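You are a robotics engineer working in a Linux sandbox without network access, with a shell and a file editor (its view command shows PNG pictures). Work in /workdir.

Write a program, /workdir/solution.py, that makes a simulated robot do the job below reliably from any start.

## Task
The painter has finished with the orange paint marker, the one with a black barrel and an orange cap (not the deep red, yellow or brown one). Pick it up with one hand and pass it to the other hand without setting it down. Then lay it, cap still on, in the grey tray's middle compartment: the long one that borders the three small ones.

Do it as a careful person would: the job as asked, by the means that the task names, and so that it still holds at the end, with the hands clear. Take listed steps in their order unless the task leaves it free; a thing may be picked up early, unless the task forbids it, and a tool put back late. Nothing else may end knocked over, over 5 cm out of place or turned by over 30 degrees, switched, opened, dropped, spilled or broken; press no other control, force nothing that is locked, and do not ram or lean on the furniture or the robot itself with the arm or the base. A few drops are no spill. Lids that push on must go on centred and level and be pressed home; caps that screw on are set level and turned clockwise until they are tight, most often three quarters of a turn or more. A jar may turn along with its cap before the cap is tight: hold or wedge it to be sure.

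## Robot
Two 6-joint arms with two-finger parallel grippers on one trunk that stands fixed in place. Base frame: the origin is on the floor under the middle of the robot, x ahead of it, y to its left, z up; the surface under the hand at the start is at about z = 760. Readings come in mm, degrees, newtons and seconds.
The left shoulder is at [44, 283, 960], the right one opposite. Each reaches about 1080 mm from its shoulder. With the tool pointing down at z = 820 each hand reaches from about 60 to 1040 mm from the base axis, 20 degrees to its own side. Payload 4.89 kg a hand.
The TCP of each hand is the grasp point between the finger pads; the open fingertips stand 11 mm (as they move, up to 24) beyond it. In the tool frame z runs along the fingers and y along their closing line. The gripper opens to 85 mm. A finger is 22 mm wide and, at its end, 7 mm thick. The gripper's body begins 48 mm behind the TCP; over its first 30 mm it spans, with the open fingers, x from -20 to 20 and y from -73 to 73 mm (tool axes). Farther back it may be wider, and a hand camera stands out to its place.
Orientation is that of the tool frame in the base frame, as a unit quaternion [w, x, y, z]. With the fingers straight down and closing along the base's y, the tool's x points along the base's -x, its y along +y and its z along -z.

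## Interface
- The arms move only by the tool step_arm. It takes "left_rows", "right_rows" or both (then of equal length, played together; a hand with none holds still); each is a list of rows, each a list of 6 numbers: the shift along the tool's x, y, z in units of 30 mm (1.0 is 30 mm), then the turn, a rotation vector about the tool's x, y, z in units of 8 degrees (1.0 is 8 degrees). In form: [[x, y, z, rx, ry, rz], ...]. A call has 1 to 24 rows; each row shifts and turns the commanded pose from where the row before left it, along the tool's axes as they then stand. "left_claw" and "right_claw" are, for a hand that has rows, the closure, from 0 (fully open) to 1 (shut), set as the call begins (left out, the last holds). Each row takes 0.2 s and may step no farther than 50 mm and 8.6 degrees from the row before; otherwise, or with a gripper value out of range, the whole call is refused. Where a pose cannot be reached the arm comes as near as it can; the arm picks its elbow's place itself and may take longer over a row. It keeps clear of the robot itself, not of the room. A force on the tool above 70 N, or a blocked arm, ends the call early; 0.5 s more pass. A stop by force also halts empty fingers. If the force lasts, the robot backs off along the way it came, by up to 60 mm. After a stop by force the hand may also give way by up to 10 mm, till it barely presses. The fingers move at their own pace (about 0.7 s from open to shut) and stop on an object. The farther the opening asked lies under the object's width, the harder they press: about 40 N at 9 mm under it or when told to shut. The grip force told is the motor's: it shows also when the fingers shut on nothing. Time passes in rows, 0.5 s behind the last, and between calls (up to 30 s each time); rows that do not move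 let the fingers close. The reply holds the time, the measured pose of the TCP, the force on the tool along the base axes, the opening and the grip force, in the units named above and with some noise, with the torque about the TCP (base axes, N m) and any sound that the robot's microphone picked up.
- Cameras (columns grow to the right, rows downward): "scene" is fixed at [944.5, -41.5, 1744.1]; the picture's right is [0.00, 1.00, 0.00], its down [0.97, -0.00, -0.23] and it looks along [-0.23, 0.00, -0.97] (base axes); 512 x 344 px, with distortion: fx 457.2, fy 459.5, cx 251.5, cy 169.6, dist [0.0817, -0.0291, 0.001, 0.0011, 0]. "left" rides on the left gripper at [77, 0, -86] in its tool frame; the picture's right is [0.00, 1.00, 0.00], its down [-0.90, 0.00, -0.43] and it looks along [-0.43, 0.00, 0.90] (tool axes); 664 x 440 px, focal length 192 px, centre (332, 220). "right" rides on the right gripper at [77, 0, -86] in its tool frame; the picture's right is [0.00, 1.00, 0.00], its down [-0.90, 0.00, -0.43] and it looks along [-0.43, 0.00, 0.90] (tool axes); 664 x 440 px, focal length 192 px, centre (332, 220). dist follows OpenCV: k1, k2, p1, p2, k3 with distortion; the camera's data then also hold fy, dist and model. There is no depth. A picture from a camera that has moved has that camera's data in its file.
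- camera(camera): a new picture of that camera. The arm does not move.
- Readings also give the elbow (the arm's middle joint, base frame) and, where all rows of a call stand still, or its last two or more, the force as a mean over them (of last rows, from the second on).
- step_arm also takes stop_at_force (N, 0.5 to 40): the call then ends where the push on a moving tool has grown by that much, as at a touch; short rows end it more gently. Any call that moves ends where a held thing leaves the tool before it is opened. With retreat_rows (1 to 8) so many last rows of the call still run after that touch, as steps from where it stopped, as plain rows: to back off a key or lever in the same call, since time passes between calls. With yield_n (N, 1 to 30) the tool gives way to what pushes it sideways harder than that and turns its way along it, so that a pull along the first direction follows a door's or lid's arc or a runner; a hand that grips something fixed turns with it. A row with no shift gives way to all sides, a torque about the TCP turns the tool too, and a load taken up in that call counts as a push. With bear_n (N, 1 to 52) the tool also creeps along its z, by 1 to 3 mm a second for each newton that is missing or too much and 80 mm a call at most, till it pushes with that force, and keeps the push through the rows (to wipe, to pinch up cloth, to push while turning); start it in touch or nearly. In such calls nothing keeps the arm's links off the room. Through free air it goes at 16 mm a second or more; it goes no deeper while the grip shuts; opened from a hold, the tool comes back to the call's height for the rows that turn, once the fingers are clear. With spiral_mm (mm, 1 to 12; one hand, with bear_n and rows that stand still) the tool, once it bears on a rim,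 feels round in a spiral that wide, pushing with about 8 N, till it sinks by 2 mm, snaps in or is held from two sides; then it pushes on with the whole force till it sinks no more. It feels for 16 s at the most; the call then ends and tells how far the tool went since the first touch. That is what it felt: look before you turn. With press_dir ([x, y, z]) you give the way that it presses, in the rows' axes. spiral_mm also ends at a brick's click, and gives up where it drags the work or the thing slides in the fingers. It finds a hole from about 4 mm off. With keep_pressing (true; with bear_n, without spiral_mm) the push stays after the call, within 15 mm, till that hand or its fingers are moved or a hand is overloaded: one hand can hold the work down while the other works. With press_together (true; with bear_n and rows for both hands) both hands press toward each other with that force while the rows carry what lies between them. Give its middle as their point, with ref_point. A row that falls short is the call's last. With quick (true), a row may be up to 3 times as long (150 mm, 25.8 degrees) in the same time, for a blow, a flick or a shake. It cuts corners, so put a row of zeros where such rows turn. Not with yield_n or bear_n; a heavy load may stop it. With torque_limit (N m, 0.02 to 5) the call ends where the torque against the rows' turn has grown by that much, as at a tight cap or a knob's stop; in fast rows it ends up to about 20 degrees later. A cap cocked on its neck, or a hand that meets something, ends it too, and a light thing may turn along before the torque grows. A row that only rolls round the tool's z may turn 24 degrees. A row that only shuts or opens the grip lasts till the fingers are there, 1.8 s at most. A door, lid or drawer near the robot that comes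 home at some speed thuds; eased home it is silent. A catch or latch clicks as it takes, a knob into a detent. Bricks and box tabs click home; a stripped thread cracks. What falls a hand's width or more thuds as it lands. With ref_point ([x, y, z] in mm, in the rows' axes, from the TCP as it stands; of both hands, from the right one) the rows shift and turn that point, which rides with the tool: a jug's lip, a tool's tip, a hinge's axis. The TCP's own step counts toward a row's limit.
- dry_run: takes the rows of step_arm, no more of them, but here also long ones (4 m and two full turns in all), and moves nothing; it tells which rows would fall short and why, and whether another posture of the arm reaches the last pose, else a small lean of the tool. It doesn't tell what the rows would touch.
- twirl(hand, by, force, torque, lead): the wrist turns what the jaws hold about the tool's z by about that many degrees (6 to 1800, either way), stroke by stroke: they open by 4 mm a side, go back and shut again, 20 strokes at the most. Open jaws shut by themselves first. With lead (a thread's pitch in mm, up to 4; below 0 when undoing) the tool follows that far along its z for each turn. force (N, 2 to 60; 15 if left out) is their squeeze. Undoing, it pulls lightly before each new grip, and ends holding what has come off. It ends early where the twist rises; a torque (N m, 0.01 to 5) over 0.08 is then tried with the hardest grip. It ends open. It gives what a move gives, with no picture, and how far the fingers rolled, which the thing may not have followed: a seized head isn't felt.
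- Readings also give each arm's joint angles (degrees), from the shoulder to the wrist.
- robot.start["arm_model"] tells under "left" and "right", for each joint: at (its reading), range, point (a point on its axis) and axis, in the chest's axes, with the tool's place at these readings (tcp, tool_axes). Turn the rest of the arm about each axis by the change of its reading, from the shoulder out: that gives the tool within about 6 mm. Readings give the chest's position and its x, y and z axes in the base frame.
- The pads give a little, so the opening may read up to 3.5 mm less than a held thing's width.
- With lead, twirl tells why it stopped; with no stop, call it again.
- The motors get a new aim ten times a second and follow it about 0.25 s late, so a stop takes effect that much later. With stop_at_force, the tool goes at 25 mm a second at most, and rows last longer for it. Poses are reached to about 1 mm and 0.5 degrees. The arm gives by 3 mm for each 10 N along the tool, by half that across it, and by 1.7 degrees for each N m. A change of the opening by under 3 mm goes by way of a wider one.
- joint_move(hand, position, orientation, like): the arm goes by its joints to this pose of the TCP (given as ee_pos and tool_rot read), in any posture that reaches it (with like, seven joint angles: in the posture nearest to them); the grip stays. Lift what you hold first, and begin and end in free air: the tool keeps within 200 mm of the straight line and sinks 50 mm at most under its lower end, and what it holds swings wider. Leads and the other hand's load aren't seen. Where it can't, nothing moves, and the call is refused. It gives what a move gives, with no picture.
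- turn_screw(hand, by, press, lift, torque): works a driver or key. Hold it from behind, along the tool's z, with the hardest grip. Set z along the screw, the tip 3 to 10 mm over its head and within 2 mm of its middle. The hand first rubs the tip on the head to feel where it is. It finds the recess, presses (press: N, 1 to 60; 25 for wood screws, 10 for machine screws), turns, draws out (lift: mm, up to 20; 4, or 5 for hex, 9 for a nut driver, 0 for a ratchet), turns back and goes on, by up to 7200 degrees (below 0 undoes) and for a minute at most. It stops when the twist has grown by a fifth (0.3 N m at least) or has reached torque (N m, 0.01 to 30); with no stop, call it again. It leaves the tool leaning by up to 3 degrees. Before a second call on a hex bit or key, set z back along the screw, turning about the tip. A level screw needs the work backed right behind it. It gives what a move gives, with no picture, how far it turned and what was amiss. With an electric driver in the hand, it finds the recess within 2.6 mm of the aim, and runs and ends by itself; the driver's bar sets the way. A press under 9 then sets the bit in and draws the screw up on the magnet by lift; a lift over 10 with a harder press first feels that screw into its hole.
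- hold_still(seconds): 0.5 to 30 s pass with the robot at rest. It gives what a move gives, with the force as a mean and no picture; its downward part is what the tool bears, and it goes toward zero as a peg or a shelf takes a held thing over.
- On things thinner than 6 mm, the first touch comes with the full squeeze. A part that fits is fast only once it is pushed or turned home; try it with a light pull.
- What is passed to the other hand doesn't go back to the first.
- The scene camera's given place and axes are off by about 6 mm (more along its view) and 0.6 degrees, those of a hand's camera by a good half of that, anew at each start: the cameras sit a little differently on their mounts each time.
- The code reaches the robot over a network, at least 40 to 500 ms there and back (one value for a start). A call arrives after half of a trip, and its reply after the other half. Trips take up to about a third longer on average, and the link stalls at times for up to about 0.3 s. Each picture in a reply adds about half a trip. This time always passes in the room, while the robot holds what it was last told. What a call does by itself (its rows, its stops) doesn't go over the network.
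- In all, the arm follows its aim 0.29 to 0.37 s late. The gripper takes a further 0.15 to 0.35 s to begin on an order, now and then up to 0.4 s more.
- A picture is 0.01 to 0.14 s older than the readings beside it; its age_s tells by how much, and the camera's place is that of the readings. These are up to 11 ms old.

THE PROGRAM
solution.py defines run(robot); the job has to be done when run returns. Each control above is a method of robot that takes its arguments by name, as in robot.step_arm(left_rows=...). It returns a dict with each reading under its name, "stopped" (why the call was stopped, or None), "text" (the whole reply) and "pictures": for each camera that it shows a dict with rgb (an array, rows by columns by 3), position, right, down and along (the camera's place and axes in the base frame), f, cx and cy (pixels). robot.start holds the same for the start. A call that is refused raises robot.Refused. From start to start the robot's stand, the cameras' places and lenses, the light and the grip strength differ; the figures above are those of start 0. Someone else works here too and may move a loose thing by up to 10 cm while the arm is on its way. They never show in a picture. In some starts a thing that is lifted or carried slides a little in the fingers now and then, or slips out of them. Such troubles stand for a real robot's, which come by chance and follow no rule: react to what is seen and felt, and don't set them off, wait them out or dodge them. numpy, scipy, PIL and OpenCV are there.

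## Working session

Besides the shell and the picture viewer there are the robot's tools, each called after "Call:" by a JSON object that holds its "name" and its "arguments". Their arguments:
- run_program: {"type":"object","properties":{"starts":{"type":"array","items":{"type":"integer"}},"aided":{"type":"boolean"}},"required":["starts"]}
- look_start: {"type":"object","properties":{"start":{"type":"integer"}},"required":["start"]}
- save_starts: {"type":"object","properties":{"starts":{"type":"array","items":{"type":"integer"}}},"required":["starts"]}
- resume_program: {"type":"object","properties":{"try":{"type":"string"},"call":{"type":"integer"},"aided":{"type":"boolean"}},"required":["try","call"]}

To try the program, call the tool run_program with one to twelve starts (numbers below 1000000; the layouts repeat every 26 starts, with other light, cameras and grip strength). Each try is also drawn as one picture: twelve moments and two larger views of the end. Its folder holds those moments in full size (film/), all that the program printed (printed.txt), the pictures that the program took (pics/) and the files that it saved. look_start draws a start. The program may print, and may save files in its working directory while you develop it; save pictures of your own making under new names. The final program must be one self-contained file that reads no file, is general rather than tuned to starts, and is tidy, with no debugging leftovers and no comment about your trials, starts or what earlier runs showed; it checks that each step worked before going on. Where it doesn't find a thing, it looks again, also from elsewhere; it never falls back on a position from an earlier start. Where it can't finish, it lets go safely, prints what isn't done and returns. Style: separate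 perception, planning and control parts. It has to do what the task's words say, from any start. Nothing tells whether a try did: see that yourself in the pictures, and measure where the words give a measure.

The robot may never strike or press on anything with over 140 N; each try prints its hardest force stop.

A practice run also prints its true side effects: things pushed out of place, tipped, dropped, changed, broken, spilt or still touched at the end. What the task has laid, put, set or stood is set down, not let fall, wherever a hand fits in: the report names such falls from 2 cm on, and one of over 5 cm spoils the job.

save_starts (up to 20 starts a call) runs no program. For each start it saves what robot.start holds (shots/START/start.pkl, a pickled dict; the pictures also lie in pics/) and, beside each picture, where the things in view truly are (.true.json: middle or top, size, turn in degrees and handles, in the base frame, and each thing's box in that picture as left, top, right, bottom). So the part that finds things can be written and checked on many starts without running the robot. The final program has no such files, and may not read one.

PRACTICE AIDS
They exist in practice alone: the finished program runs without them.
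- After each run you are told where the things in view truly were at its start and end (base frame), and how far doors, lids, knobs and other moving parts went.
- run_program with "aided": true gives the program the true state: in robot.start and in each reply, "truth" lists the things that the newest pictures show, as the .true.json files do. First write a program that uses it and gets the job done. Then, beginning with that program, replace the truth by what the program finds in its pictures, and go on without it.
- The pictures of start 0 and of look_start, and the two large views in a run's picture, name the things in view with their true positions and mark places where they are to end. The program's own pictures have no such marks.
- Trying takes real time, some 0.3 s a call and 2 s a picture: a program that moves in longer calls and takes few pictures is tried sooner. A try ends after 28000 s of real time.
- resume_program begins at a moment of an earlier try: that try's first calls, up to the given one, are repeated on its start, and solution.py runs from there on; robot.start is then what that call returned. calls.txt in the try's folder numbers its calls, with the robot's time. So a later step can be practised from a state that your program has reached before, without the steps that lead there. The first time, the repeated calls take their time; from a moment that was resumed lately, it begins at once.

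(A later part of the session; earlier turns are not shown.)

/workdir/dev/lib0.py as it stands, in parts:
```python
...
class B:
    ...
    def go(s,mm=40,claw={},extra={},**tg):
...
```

View /workdir/dev/a.png

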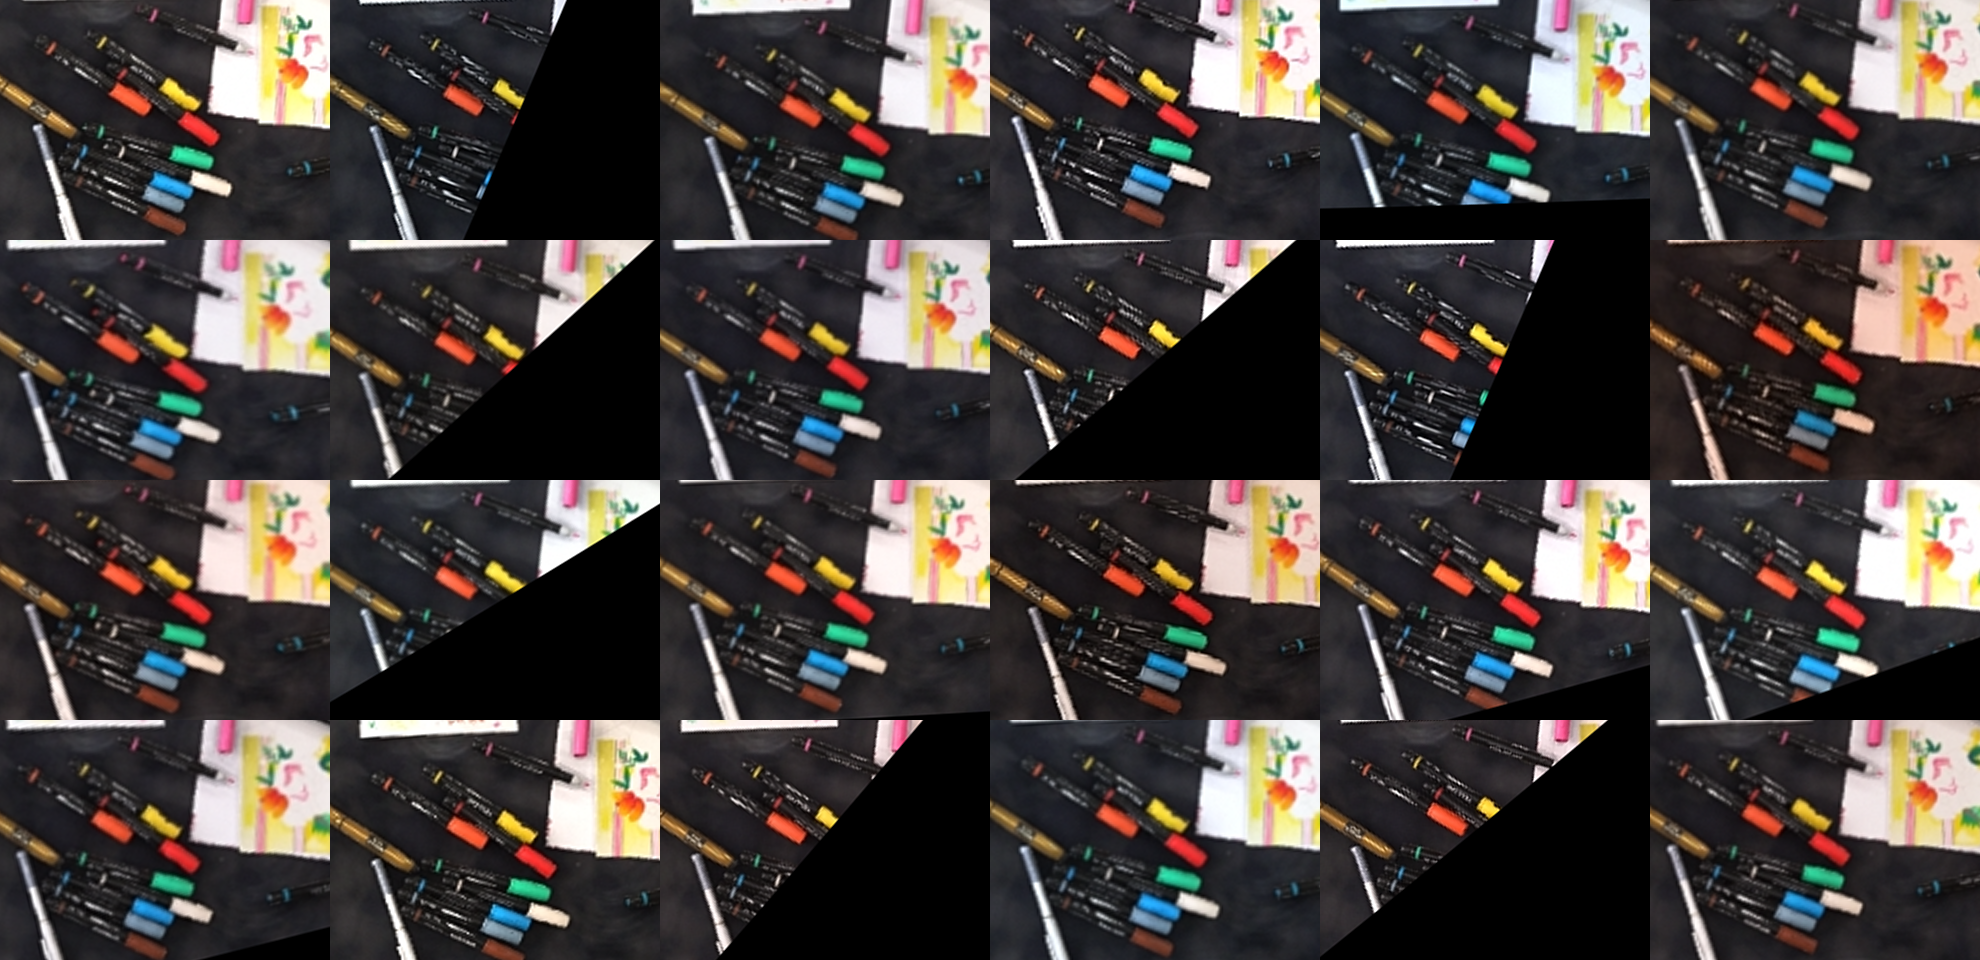

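```bash
cd /workdir; cat > dev/cal.py <<'E'
import pickle,cv2,numpy as np,sys,time
from scipy.spatial.transform import Rotation
from scipy.optimize import least_squares
np.set_printoptions(suppress=True,linewidth=200,precision=2)
class View:
    def __init__(s,pic,mount=np.zeros(6)):
        s.pic=pic; s.rgb=pic['rgb']
        ax=np.array([pic['right'],pic['down'],pic['along']],float).T
        s.origin=np.array(pic['position'],float)+ax@mount[:3]
        s.axes=ax@Rotation.from_rotvec(np.radians(mount[3:])).as_matrix()
        s.f=np.array([pic['f'],pic.get('fy',pic['f'])]); s.c=np.array([pic['cx'],pic['cy']])-PP
    def project(s,P):
        q=(P-s.origin)@s.axes
        return q[...,:2]/np.maximum(q[...,2:],1e-3)*s.f+s.c
    def rays(s,uv):
        xy=(uv-s.c)/s.f
        return np.concatenate([xy,np.ones_like(xy[...,:1])],-1)@s.axes.T
    def on_level(s,uv,z):
        d=s.rays(uv); return s.origin+d*((z-s.origin[2])/d[...,2:])
PP=0.0
def L(f): 
    d=pickle.load(open(f,'rb')); return list(d['pictures'].values())[0]
def calib(pics,z0=760,show=None):
    views=[View(p) for p in pics]
    c=np.mean([v.origin for v in views],0)
    X,Y=np.meshgrid(np.arange(-250,300.)+c[0],np.arange(-300,300.)+c[1],indexing='ij')
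    G=np.stack([X,Y,X*0+z0],-1)
    tops=[];masks=[]
    for v in views:
        uv=v.project(G).astype('f4')
        g=cv2.remap(cv2.cvtColor(v.rgb,cv2.COLOR_RGB2GRAY),uv[...,0],uv[...,1],cv2.INTER_LINEAR).astype('f4')
        g=np.log(g+10); g=cv2.GaussianBlur(g,(0,0),1.5)-cv2.GaussianBlur(g,(0,0),7)
        g=g/np.sqrt(cv2.GaussianBlur(g*g,(0,0),9)+0.02**2)
        tops.append(np.clip(128+50*g,0,255).astype('u1'))
        m=(uv[...,0]>0)&(uv[...,0]<663)&(uv[...,1]>0)&(uv[...,1]<238)&(np.linalg.norm((G-v.origin)[...,:2],axis=-1)<1.5*(v.origin[2]-z0))
        masks.append(cv2.erode(m.astype('u1'),np.ones((25,25))))
    pairs=[]
    for i in range(len(views)):
        for j in range(i):
            a=cv2.goodFeaturesToTrack(tops[i],150,0.05,12,mask=masks[i]&masks[j],blockSize=9)
            if a is None: continue
            kw=dict(winSize=(25,25),maxLevel=1)
            b,ok,_=cv2.calcOpticalFlowPyrLK(tops[i],tops[j],a,None,**kw)
            a2,ok2,_=cv2.calcOpticalFlowPyrLK(tops[j],tops[i],b,None,**kw)
            k=(ok[:,0]&ok2[:,0]>0)&(np.linalg.norm(a-a2,axis=-1)[:,0]<0.4)
            W=lambda q:np.c_[q[k,0,::-1]+G[0,0,:2],np.full(k.sum(),z0)]
            pairs.append((i,views[i].project(W(a)),j,views[j].project(W(b))))
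    def mis(x):
        vs=[View(p,x[:6]) for p in pics]
        return np.concatenate([(vs[i].on_level(a,x[6])-vs[j].on_level(b,x[6]))[:,:2] for i,a,j,b in pairs])
    def res(x):
        return np.r_[mis(x).ravel(),x[:3]/6,x[3:6]/0.6,(x[6]-z0)/5]
    x=np.r_[np.zeros(6),z0]
    m0=np.median(np.linalg.norm(mis(x),axis=1))
    x=least_squares(res,x,loss='soft_l1',f_scale=0.5).x
    x=least_squares(res,x,loss='cauchy',f_scale=0.5).x
    m=np.linalg.norm(mis(x),axis=1)
    if show: cv2.imwrite(show,np.hstack([t//(2-m) for t,m in zip(tops,masks)]))
    return x,len(m),m0,np.median(m),(m<1).mean()
if __name__=='__main__':
  R='runs/005_start0/'
  for PP in (0,0.5):
    for h in 'lr':
        t=time.time()
        pics=[L(R+f'c{h}{i}.pkl') for i in range(3)]
        o=calib(pics,show='dev/a.png'); print(h,*o,time.time()-t)
        d=pickle.load(open(R+('l4' if h=='l' else 'r5')+'.pkl','rb')); p=L(R+('l4' if h=='l' else 'r5')+'.pkl')
        T={t['name']:t for t in d['truth']}
        w,x,y,z=d[('left' if h=='l' else 'right')+'_tool_rot']; Rm=Rotation.from_quat([x,y,z,w]).as_matrix(); tcp=np.array(d[('left' if h=='l' else 'right')+'_ee_pos'])
        P=tcp+np.array([[11,0,24],[-70,0,19],[50,0,-5]])@Rm.T
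        print(View(p).project(P).ravel(),View(p,o[0][:6]).project(P).ravel())
        im=p['rgb'].astype(int); m=((im[...,0]-im[...,2])>110)&(im[...,1]<0.6*im[...,0]); m[:,:300]=0; m[:,364:]=0
        n,l,st,c=cv2.connectedComponentsWithStats(m.astype('u1')); print(c[1:].ravel(),st[1:,4])
E
python3 dev/cal.py
```

```text
l [  0.76   9.94   1.79  -0.37  -0.17  -0.42 781.71] 290 6.034382561457411 0.3426013906728256 0.906896551724138 0.6645011901855469
[331.42 238.51 331.32 326.34 331.27 196.45] [330.8  222.36 330.25 313.79 330.42 171.55]
[331.3  225.6  331.28 341.24] [ 43 430]
r [  1.05  21.8    6.02  -0.29  -0.33   0.11 827.35] 100 3.448080097223805 0.45203840934572304 0.83 0.32639360427856445
[331.01 236.96 331.19 325.66 330.53 193.55] [330.37 202.15 331.1  301.03 328.78 136.51]
[328.16 202.31] [2052]
l [  0.54   9.57   1.93  -0.28  -0.24  -0.42 781.12] 282 5.479020407373069 0.3309729433683295 0.9361702127659575 0.26737046241760254
[330.92 238.01 330.82 325.84 330.77 195.95] [330.87 222.73 330.26 314.21 330.65 172.15]
[331.3  225.6  331.28 341.24] [ 43 430]
r [  0.73  18.37   6.21  -0.06  -0.33   0.09 815.84] 100 3.0019250204471466 0.39068642846992313 0.84 0.2387864589691162
[330.51 236.46 330.69 325.16 330.03 193.05] [330.38 207.89 330.97 305.92 329.08 145.24]
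[328.16 202.31] [2052]
```

View /workdir/dev/a.png

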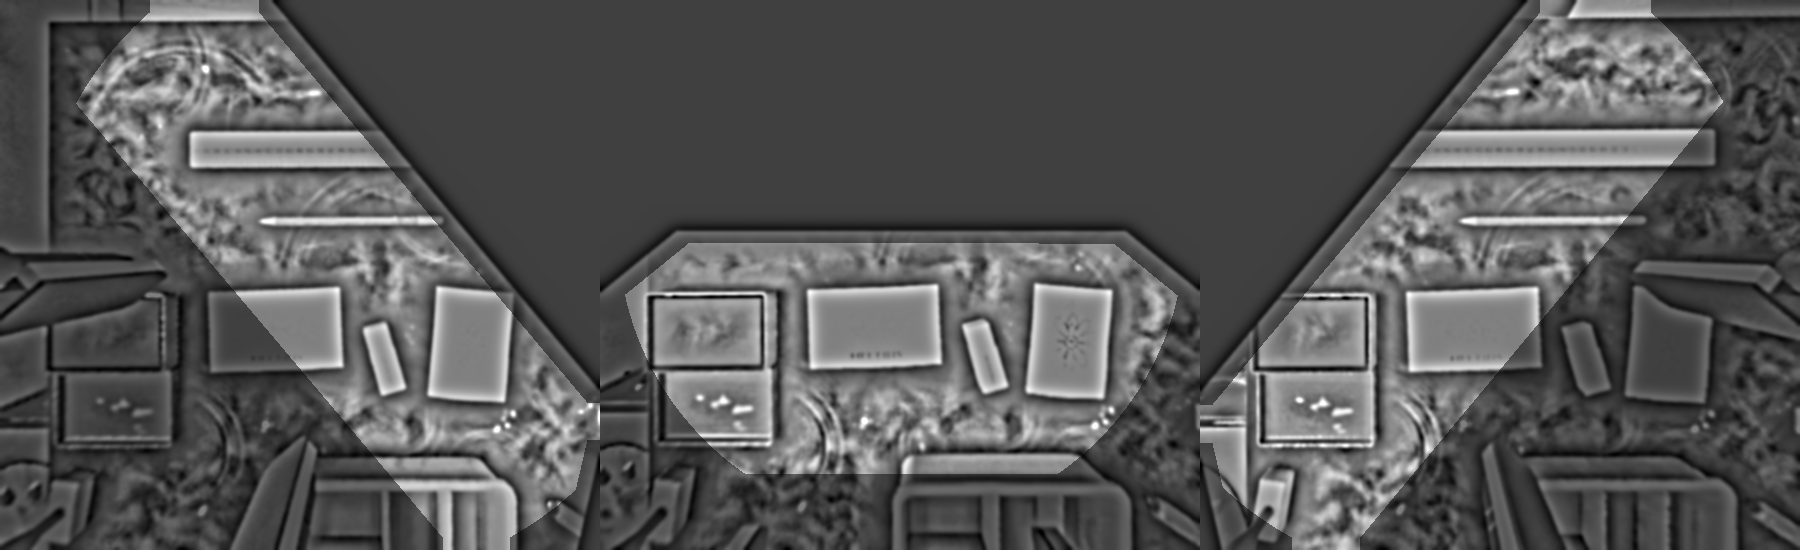

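```bash
cd /workdir; python3 - <<'E'
s=open('dev/cal.py').read()
s=s.replace("(vs[i].on_level(a,x[6])-vs[j].on_level(b,x[6]))[:,:2]","vs[j].project(vs[i].on_level(a,x[6]))-b").replace("(x[6]-z0)/5","(x[6]-z0)/SZ").replace("PP=0.0","PP=0.0;SZ=0.01").replace("for PP in (0,0.5):","for PP,SZ in ((0,0.01),(0.5,0.01),(0.5,50)):")
open('dev/cal.py','w').write(s)
E
python3 dev/cal.py
```

```text
l [  0.97   3.25   1.44  -0.34  -0.21  -0.32 760.  ] 290 5.281011813574628 0.32777612039856635 0.8931034482758621 0.42740488052368164
[331.42 238.51 331.32 326.34 331.27 196.45] [330.56 232.62 330.25 321.85 329.9  187.35]
[331.3  225.6  331.28 341.24] [ 43 430]
r [  1.59   1.29   6.32   0.06  -0.31   0.06 760.  ] 100 3.094207405041244 0.42272275139120263 0.81 0.35172057151794434
[331.01 236.96 331.19 325.66 330.53 193.55] [329.47 235.98 330.27 328.69 327.47 188.39]
[328.16 202.31] [2052]
l [  0.54   3.04   1.57  -0.25  -0.24  -0.3  760.  ] 282 4.811768920191528 0.3176923227712968 0.9113475177304965 0.33849644660949707
[330.92 238.01 330.82 325.84 330.77 195.95] [330.82 232.75 330.41 322.07 330.47 187.58]
[331.3  225.6  331.28 341.24] [ 43 430]
r [  1.18   1.41   6.52   0.23  -0.33   0.07 760.  ] 100 2.324260495945434 0.3881286355948572 0.81 0.2487199306488037
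[330.51 236.46 330.69 325.16 330.03 193.05] [329.7  235.9  330.39 328.95 328.04 188.1 ]
[328.16 202.31] [2052]
l [  0.53   6.17   1.7   -0.25  -0.24  -0.35 769.92] 282 4.811768920191528 0.3078447870185549 0.9113475177304965 0.27785205841064453
[330.92 238.01 330.82 325.84 330.77 195.95] [330.85 228.   330.37 318.34 330.56 180.28]
[331.3  225.6  331.28 341.24] [ 43 430]
r [  1.08   5.19   6.41   0.19  -0.33   0.07 772.31] 100 2.324260495945434 0.3892588094583159 0.82 0.2987985610961914
[330.51 236.46 330.69 325.16 330.03 193.05] [329.85 229.71 330.52 323.86 328.28 178.64]
[328.16 202.31] [2052]
```

```bash
cd /workdir; cat > dev/meas.py <<'E'
import sys; sys.path.insert(0,'dev')
from cal import *
R='runs/005_start0/'
mr=np.array([1.59,1.29,6.32,0.06,-0.31,0.06]); ml=np.array([0.97,3.25,1.44,-0.34,-0.21,-0.32])
def top(v,c,z,res,nx,ny,yaw=0):
    X,Y=np.meshgrid((np.arange(nx)-nx/2)*res,(np.arange(ny)-ny/2)*res,indexing='ij')
    a=np.radians(yaw)
    uv=v.project(np.stack([c[0]+X*np.cos(a)-Y*np.sin(a),c[1]+X*np.sin(a)+Y*np.cos(a),X*0+z],-1)).astype('f4')
    return cv2.remap(v.rgb[:,:,::-1],uv[...,0],uv[...,1],cv2.INTER_CUBIC)
o=[]
for f,m in ((R+'r1.pkl',mr),('runs/004_start0/r1.pkl',mr),('runs/004_start0/l0.pkl',ml)):
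    im=top(View(L(f),m),(960,-110),794,1/3,810,600)
    for k in range(-120,121,20): cv2.line(im,(0,405+k*3),(12,405+k*3),(0,0,255)); cv2.putText(im,str(k),(14,409+k*3),0,0.35,(0,255,0))
    for k in range(-80,81,20): cv2.line(im,(300+k*3,0),(300+k*3,12),(0,0,255)); cv2.putText(im,str(k),(290+k*3,24),0,0.35,(0,255,0))
    o.append(im)
b=[]
for f in ('l1','l2'):
    im=top(View(L(R+f+'.pkl'),ml),(898,156),767,1/5,300,900,57-90)
    for k in range(-80,81,10): cv2.line(im,(450+k*5,0),(450+k*5,100),(0,0,255)); cv2.putText(im,str(k),(440+k*5,24),0,0.35,(0,255,0))
    cv2.line(im,(0,150),(900,150),(0,255,0));b.append(im)
cv2.imwrite('dev/a.png',np.vstack([np.hstack(o),np.hstack(b)]))
import json
for f in ('r1',):
    print([t for t in pickle.load(open(R+f+'.pkl','rb'))['truth'] if 'tray' in t['name']])
E
python3 dev/meas.py
```

```text
[{'name': 'tray', 'top': [960.0, -94.0, 764.0], 'size': [212.0, 42.0], 'yaw': 0.0}, {'name': 'marker tray', 'centre': [960.0, -110.0, 777.0], 'size': [240.0, 190.0, 35.0], 'yaw': 0.0, 'tilt': 0, 'foot_top_z': [760.0, 795.0]}]
```

View /workdir/dev/a.png

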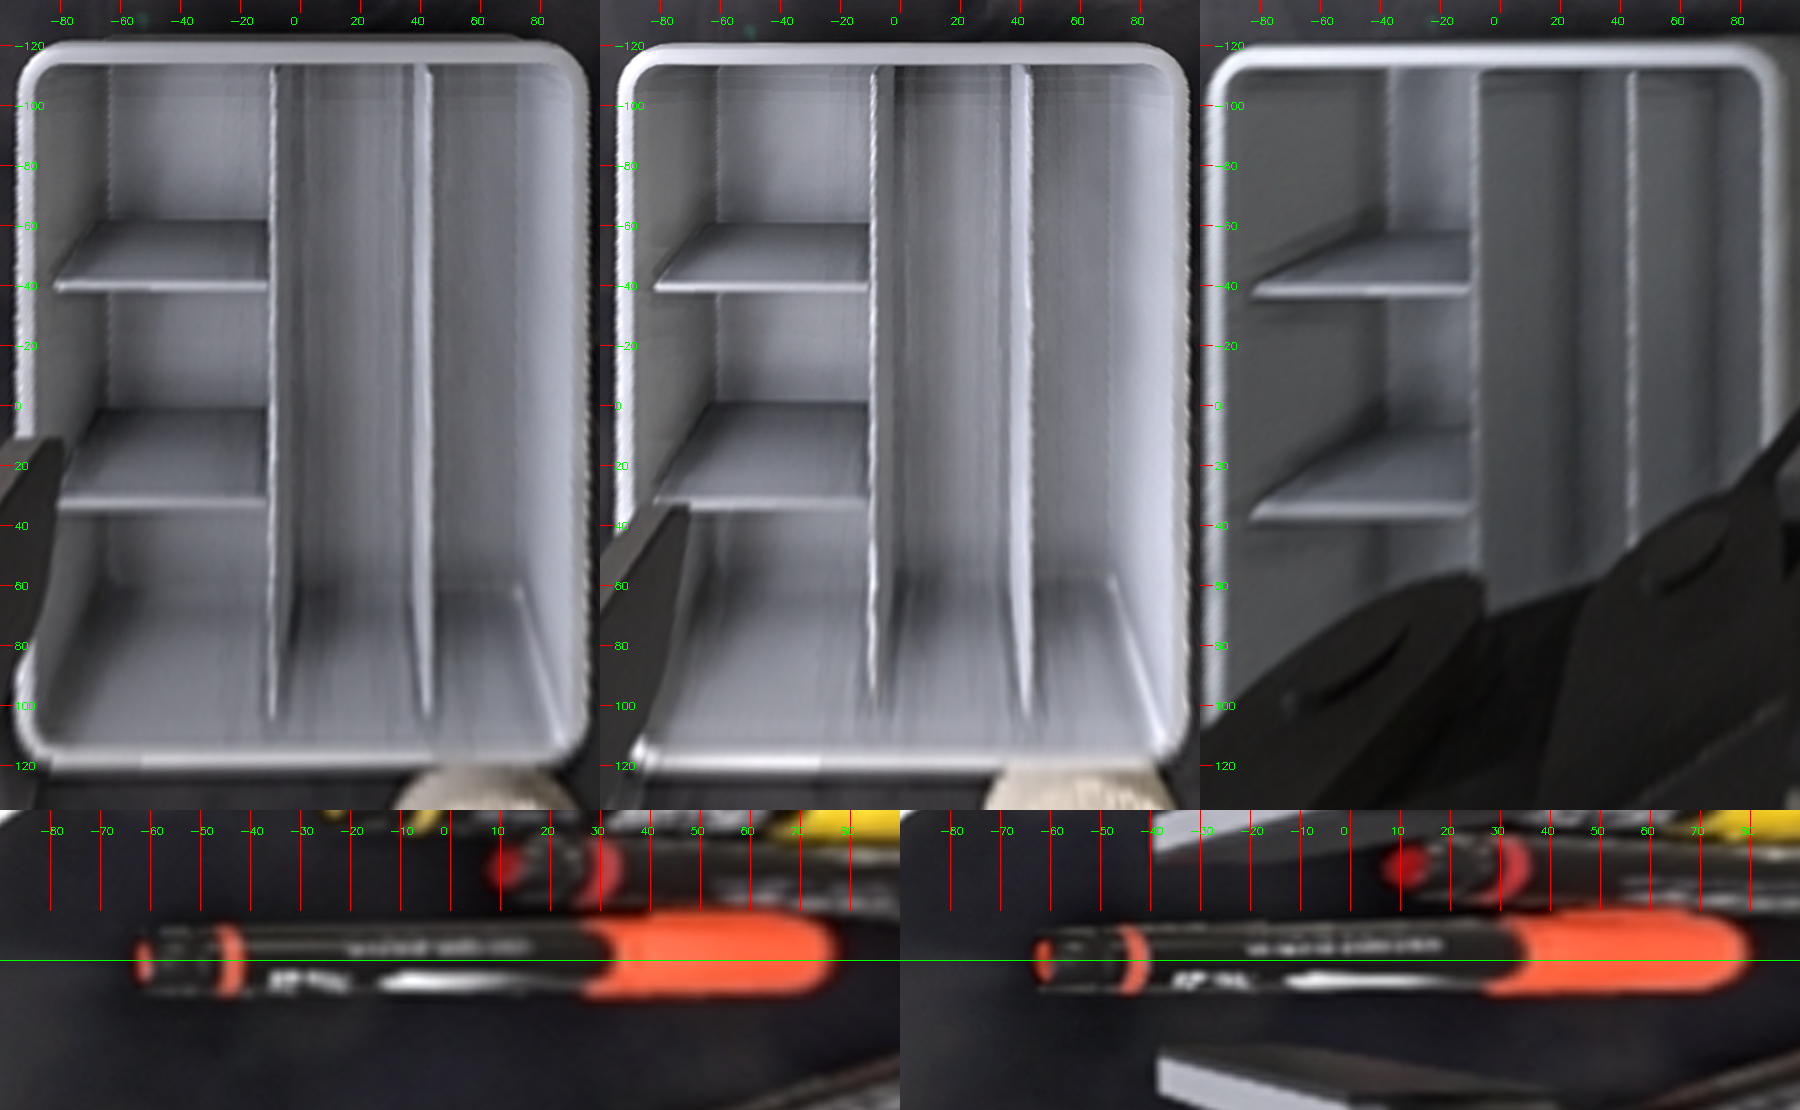

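```bash
cd /workdir; cat > dev/clear.py <<'E'
import numpy as np
from scipy.spatial.transform import Rotation as Rot
from scipy.spatial import cKDTree
def ori(yaw=0,pitch=0,roll=0): return Rot.from_euler('ZXY',[yaw,roll,180-pitch],degrees=True).as_matrix()
def box(x,y,z): return np.stack(np.meshgrid(*[np.linspace(a,b,int((b-a)/3)+2) for a,b in (x,y,z)]),-1).reshape(-1,3)
def cyl(r,z): 
    b=box((-r,r),(-r,r),z); return b[np.hypot(b[:,0],b[:,1])<=r]
def hand(w):
    return np.vstack([box((-11,11),(w/2,w/2+8),(-14,24)),box((-11,11),(-w/2-8,-w/2),(-14,24)),box((-15,15),(-w/2-30,w/2+30),(-30,-8)),box((-20,20),(-70,70),(-80,-30)),box((-15,15),(-45,45),(-100,-80)),cyl(39,(-312,-97)),box((-56,-30),(-19,19),(-115,-77)),box((62,101),(-15,15),(-110,-78))])
for lean in (20,24,28):
  for roll in (0,15,20,25):
    o=[]
    for sep in (40,48,56):
        RL=ori(-90,0,roll); RR=ori(90,lean,roll)
        L=(hand(12)-[0,0,18.5])@RL.T; R=(hand(38)-[0,0,15])@RR.T+[0,-sep,0]
        o.append(round(cKDTree(L).query(R)[0].min()))
    print(lean,roll,o,'lowest',R[:,2].min().round(),RL[:,2].round(2),RR[:,2].round(2))
E
python3 dev/clear.py
cat dev/lib0.py > solution.py; cat >> solution.py <<'E'
def run(robot):
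    b=B(robot)
    b.go(left=([850,150,900],ori(0)))
    print(robot.dry_run(left_rows=[[-2,0,0,0,0,0],[-4,0,0,0,0,0]])['text'])
    print(robot.dry_run(left_rows=[[0,0,0,0,0,12],[0,0,0,0,0,12]])['text'])
    b.go(left=([1010,150,900],ori(0)))
    b.r=robot.step_arm(left_rows=[[1,0,0,0,0,0]]); print(b.r['left_ee_pos'],b.r['stopped'])
    b.r=robot.step_arm(left_rows=[[1,0,0,0,0,0]]); print(b.r['left_ee_pos'],b.r['stopped'])
    b.go(left=([800,150,900],ori(0)))
    b.go(left=([800,150,900],ori(90)))
    b.go(left=([800,150,900],ori(178)))
    b.r=robot.step_arm(left_rows=[[0,0,0,0,0,1]]); print(b.r['left_joint angles'],b.r['stopped'])
E
```

```text
20 0 [0, 0, 0] lowest -12.0 [ 0. -0. -1.] [ 0.    0.34 -0.94]
20 15 [0, 0, 5] lowest -19.0 [ 0.26 -0.   -0.97] [-0.24  0.34 -0.91]
20 20 [0, 1, 3] lowest -21.0 [ 0.34 -0.   -0.94] [-0.32  0.34 -0.88]
20 25 [0, 0, 2] lowest -22.0 [ 0.42 -0.   -0.91] [-0.4   0.34 -0.85]
24 0 [0, 0, 0] lowest -13.0 [ 0. -0. -1.] [ 0.    0.41 -0.91]
24 15 [0, 3, 10] lowest -19.0 [ 0.26 -0.   -0.97] [-0.24  0.41 -0.88]
24 20 [0, 1, 7] lowest -21.0 [ 0.34 -0.   -0.94] [-0.31  0.41 -0.86]
24 25 [0, 1, 6] lowest -23.0 [ 0.42 -0.   -0.91] [-0.39  0.41 -0.83]
28 0 [0, 0, 0] lowest -13.0 [ 0. -0. -1.] [ 0.    0.47 -0.88]
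28 15 [1, 7, 14] lowest -20.0 [ 0.26 -0.   -0.97] [-0.23  0.47 -0.85]
28 20 [0, 4, 10] lowest -22.0 [ 0.34 -0.   -0.94] [-0.3   0.47 -0.83]
28 25 [1, 3, 9] lowest -23.0 [ 0.42 -0.   -0.91] [-0.37  0.47 -0.8 ]
```

Call:
{"name": "run_program", "arguments": {"starts": [0]}}

```text
start 0: the program ran to its end; ended at 16 s after 10 calls; force stops 0; side effects: none; picture: runs/007_start0/film.png
truly, at the start (base frame, mm): orange paint marker middle [898.0, 156.0, 767.0], turned -123.0 degrees; tray top [960.0, -94.0, 764.0], turned 0.0 degrees; drawing pencil middle [620.0, -150.0, 764.0], turned -90.0 degrees; ruler middle [550.0, -150.0, 761.0], turned -90.0 degrees; title card middle [725.0, -225.0, 762.0]; ink pad middle [760.0, -375.0, 768.0], turned -90.0 degrees; paper test strip middle [812.0, 169.0, 761.0]; pink marker cap middle [828.0, 311.0, 768.0], turned 147.0 degrees; eraser middle [750.0, -120.0, 766.0], turned -164.0 degrees; pink paint marker middle [856.0, 261.0, 766.0], turned -110.0 degrees; plum paint marker middle [794.0, 412.0, 767.0], turned -125.0 degrees; white paint marker middle [808.0, 399.0, 768.0], turned -155.0 degrees; stained backing sheet middle [826.0, 380.0, 760.0]; yellow paint marker middle [893.0, 206.0, 767.0], turned -123.0 degrees; daisy sketch card middle [740.0, -35.0, 762.0]; wooden stamp middle [885.0, -415.0, 791.0], turned -10.0 degrees
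truly, at the end (base frame, mm): orange paint marker middle [898.0, 156.0, 767.0], turned -123.0 degrees; tray top [960.0, -94.0, 764.0], turned 0.0 degrees; paper test strip middle [812.0, 169.0, 761.0]; yellow paint marker middle [893.0, 206.0, 767.0], turned -123.0 degrees; pink paint marker middle [856.0, 261.0, 766.0], turned -110.0 degrees; orange marker cap middle [924.0, 197.0, 767.0], turned -123.0 degrees; red paint marker middle [925.0, 225.0, 767.0], turned -126.0 degrees; gold marker cap middle [902.0, 54.0, 768.0], turned -124.0 degrees; gold metallic marker middle [928.0, 94.0, 767.0], turned -124.0 degrees; yellow marker cap middle [920.0, 246.0, 767.0], turned -123.0 degrees; pink marker cap middle [828.0, 311.0, 768.0], turned 147.0 degrees; green paint marker middle [969.0, 211.0, 767.0], turned -106.0 degrees; sky blue paint marker middle [992.0, 193.0, 767.0], turned -111.0 degrees; red marker cap middle [952.0, 265.0, 767.0], turned -126.0 degrees; daisy sketch card middle [740.0, -35.0, 762.0]; beige paint marker middle [992.0, 230.0, 767.0], turned -110.0 degrees
go 8 None 2.3 []
   left [850.7 150.2 902.3] err [0.7 0.2 2.3] 0.11 85.3 0.0 [0.1, -0.7, -0.4] [9.6, 53.1, 0.0, 47.3, 100.3, 90.0, 9.6]
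left hand would fall short: row 2 (row 2: joint 3 at its end (1 is at the shoulder); short by 105.0 mm and 0.0 degrees; no clear posture reaches the last pose from here)
left hand would fall short: row 2 (row 2: joint 6 at its end (1 is at the shoulder); short by 1.0 mm and 7.0 degrees; no clear posture reaches the last pose from here; it does with the tool turned by [-13.0, -8.0, 0.0] degrees about the base axes)
go 4 None 4.9 []
   left [926.3 150.6 899.4] err [-83.7   0.6  -0.6] 0.26 85.3 0.2 [0.1, -0.2, -0.2] [8.8, 76.6, 0.0, 1.2, 78.0, 90.0, 8.7]
[895.6, 151.8, 900.8] None
[865.0, 152.0, 898.7] None
go 2 None 9.1 []
   left [801.2 147.1 898.7] err [ 1.2 -2.9 -1.3] 0.34 85.3 0.1 [0.2, 0.8, 0.7] [10.5, 45.6, 0.0, 61.9, 107.7, 90.0, 10.4]
go 12 None 12.3 []
   left [799.7 151.3 899.4] err [-0.3  1.3 -0.6] 0.23 85.3 0.1 [0.8, -0.7, -0.4] [10.1, 45.3, 0.0, 62.1, 107.3, 89.9, 100.2]
go 12 None 15.3 []
   left [800.5 151.1 900.5] err [0.5 1.1 0.5] 12.71 85.3 0.1 [0.8, 0.6, 0.0] [10.2, 45.4, 0.0, 61.9, 107.1, 90.1, 175.5]
[10.2, 45.3, 0.0, 61.8, 107.0, 90.1, 167.2] None
```

```bash
cd /workdir; sed -i 's/for roll in (0,15,20,25)/for roll in (30,35,40,45)/' dev/clear.py; python3 dev/clear.py
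```

```text
20 30 [3, 3, 4] lowest -24.0 [ 0.5  -0.   -0.87] [-0.47  0.34 -0.81]
20 35 [12, 13, 13] lowest -25.0 [ 0.57  0.   -0.82] [-0.54  0.34 -0.77]
20 40 [12, 20, 24] lowest -27.0 [ 0.64  0.   -0.77] [-0.6   0.34 -0.72]
20 45 [12, 20, 28] lowest -28.0 [ 0.71  0.   -0.71] [-0.66  0.34 -0.66]
24 30 [3, 3, 7] lowest -24.0 [ 0.5  -0.   -0.87] [-0.46  0.41 -0.79]
24 35 [12, 13, 13] lowest -26.0 [ 0.57  0.   -0.82] [-0.52  0.41 -0.75]
24 40 [11, 19, 24] lowest -27.0 [ 0.64  0.   -0.77] [-0.59  0.41 -0.7 ]
24 45 [11, 19, 27] lowest -28.0 [ 0.71  0.   -0.71] [-0.65  0.41 -0.65]
28 30 [4, 5, 10] lowest -25.0 [ 0.5  -0.   -0.87] [-0.44  0.47 -0.76]
28 35 [11, 13, 14] lowest -26.0 [ 0.57  0.   -0.82] [-0.51  0.47 -0.72]
28 40 [11, 19, 25] lowest -27.0 [ 0.64  0.   -0.77] [-0.57  0.47 -0.68]
28 45 [11, 19, 27] lowest -28.0 [ 0.71  0.   -0.71] [-0.62  0.47 -0.62]
```

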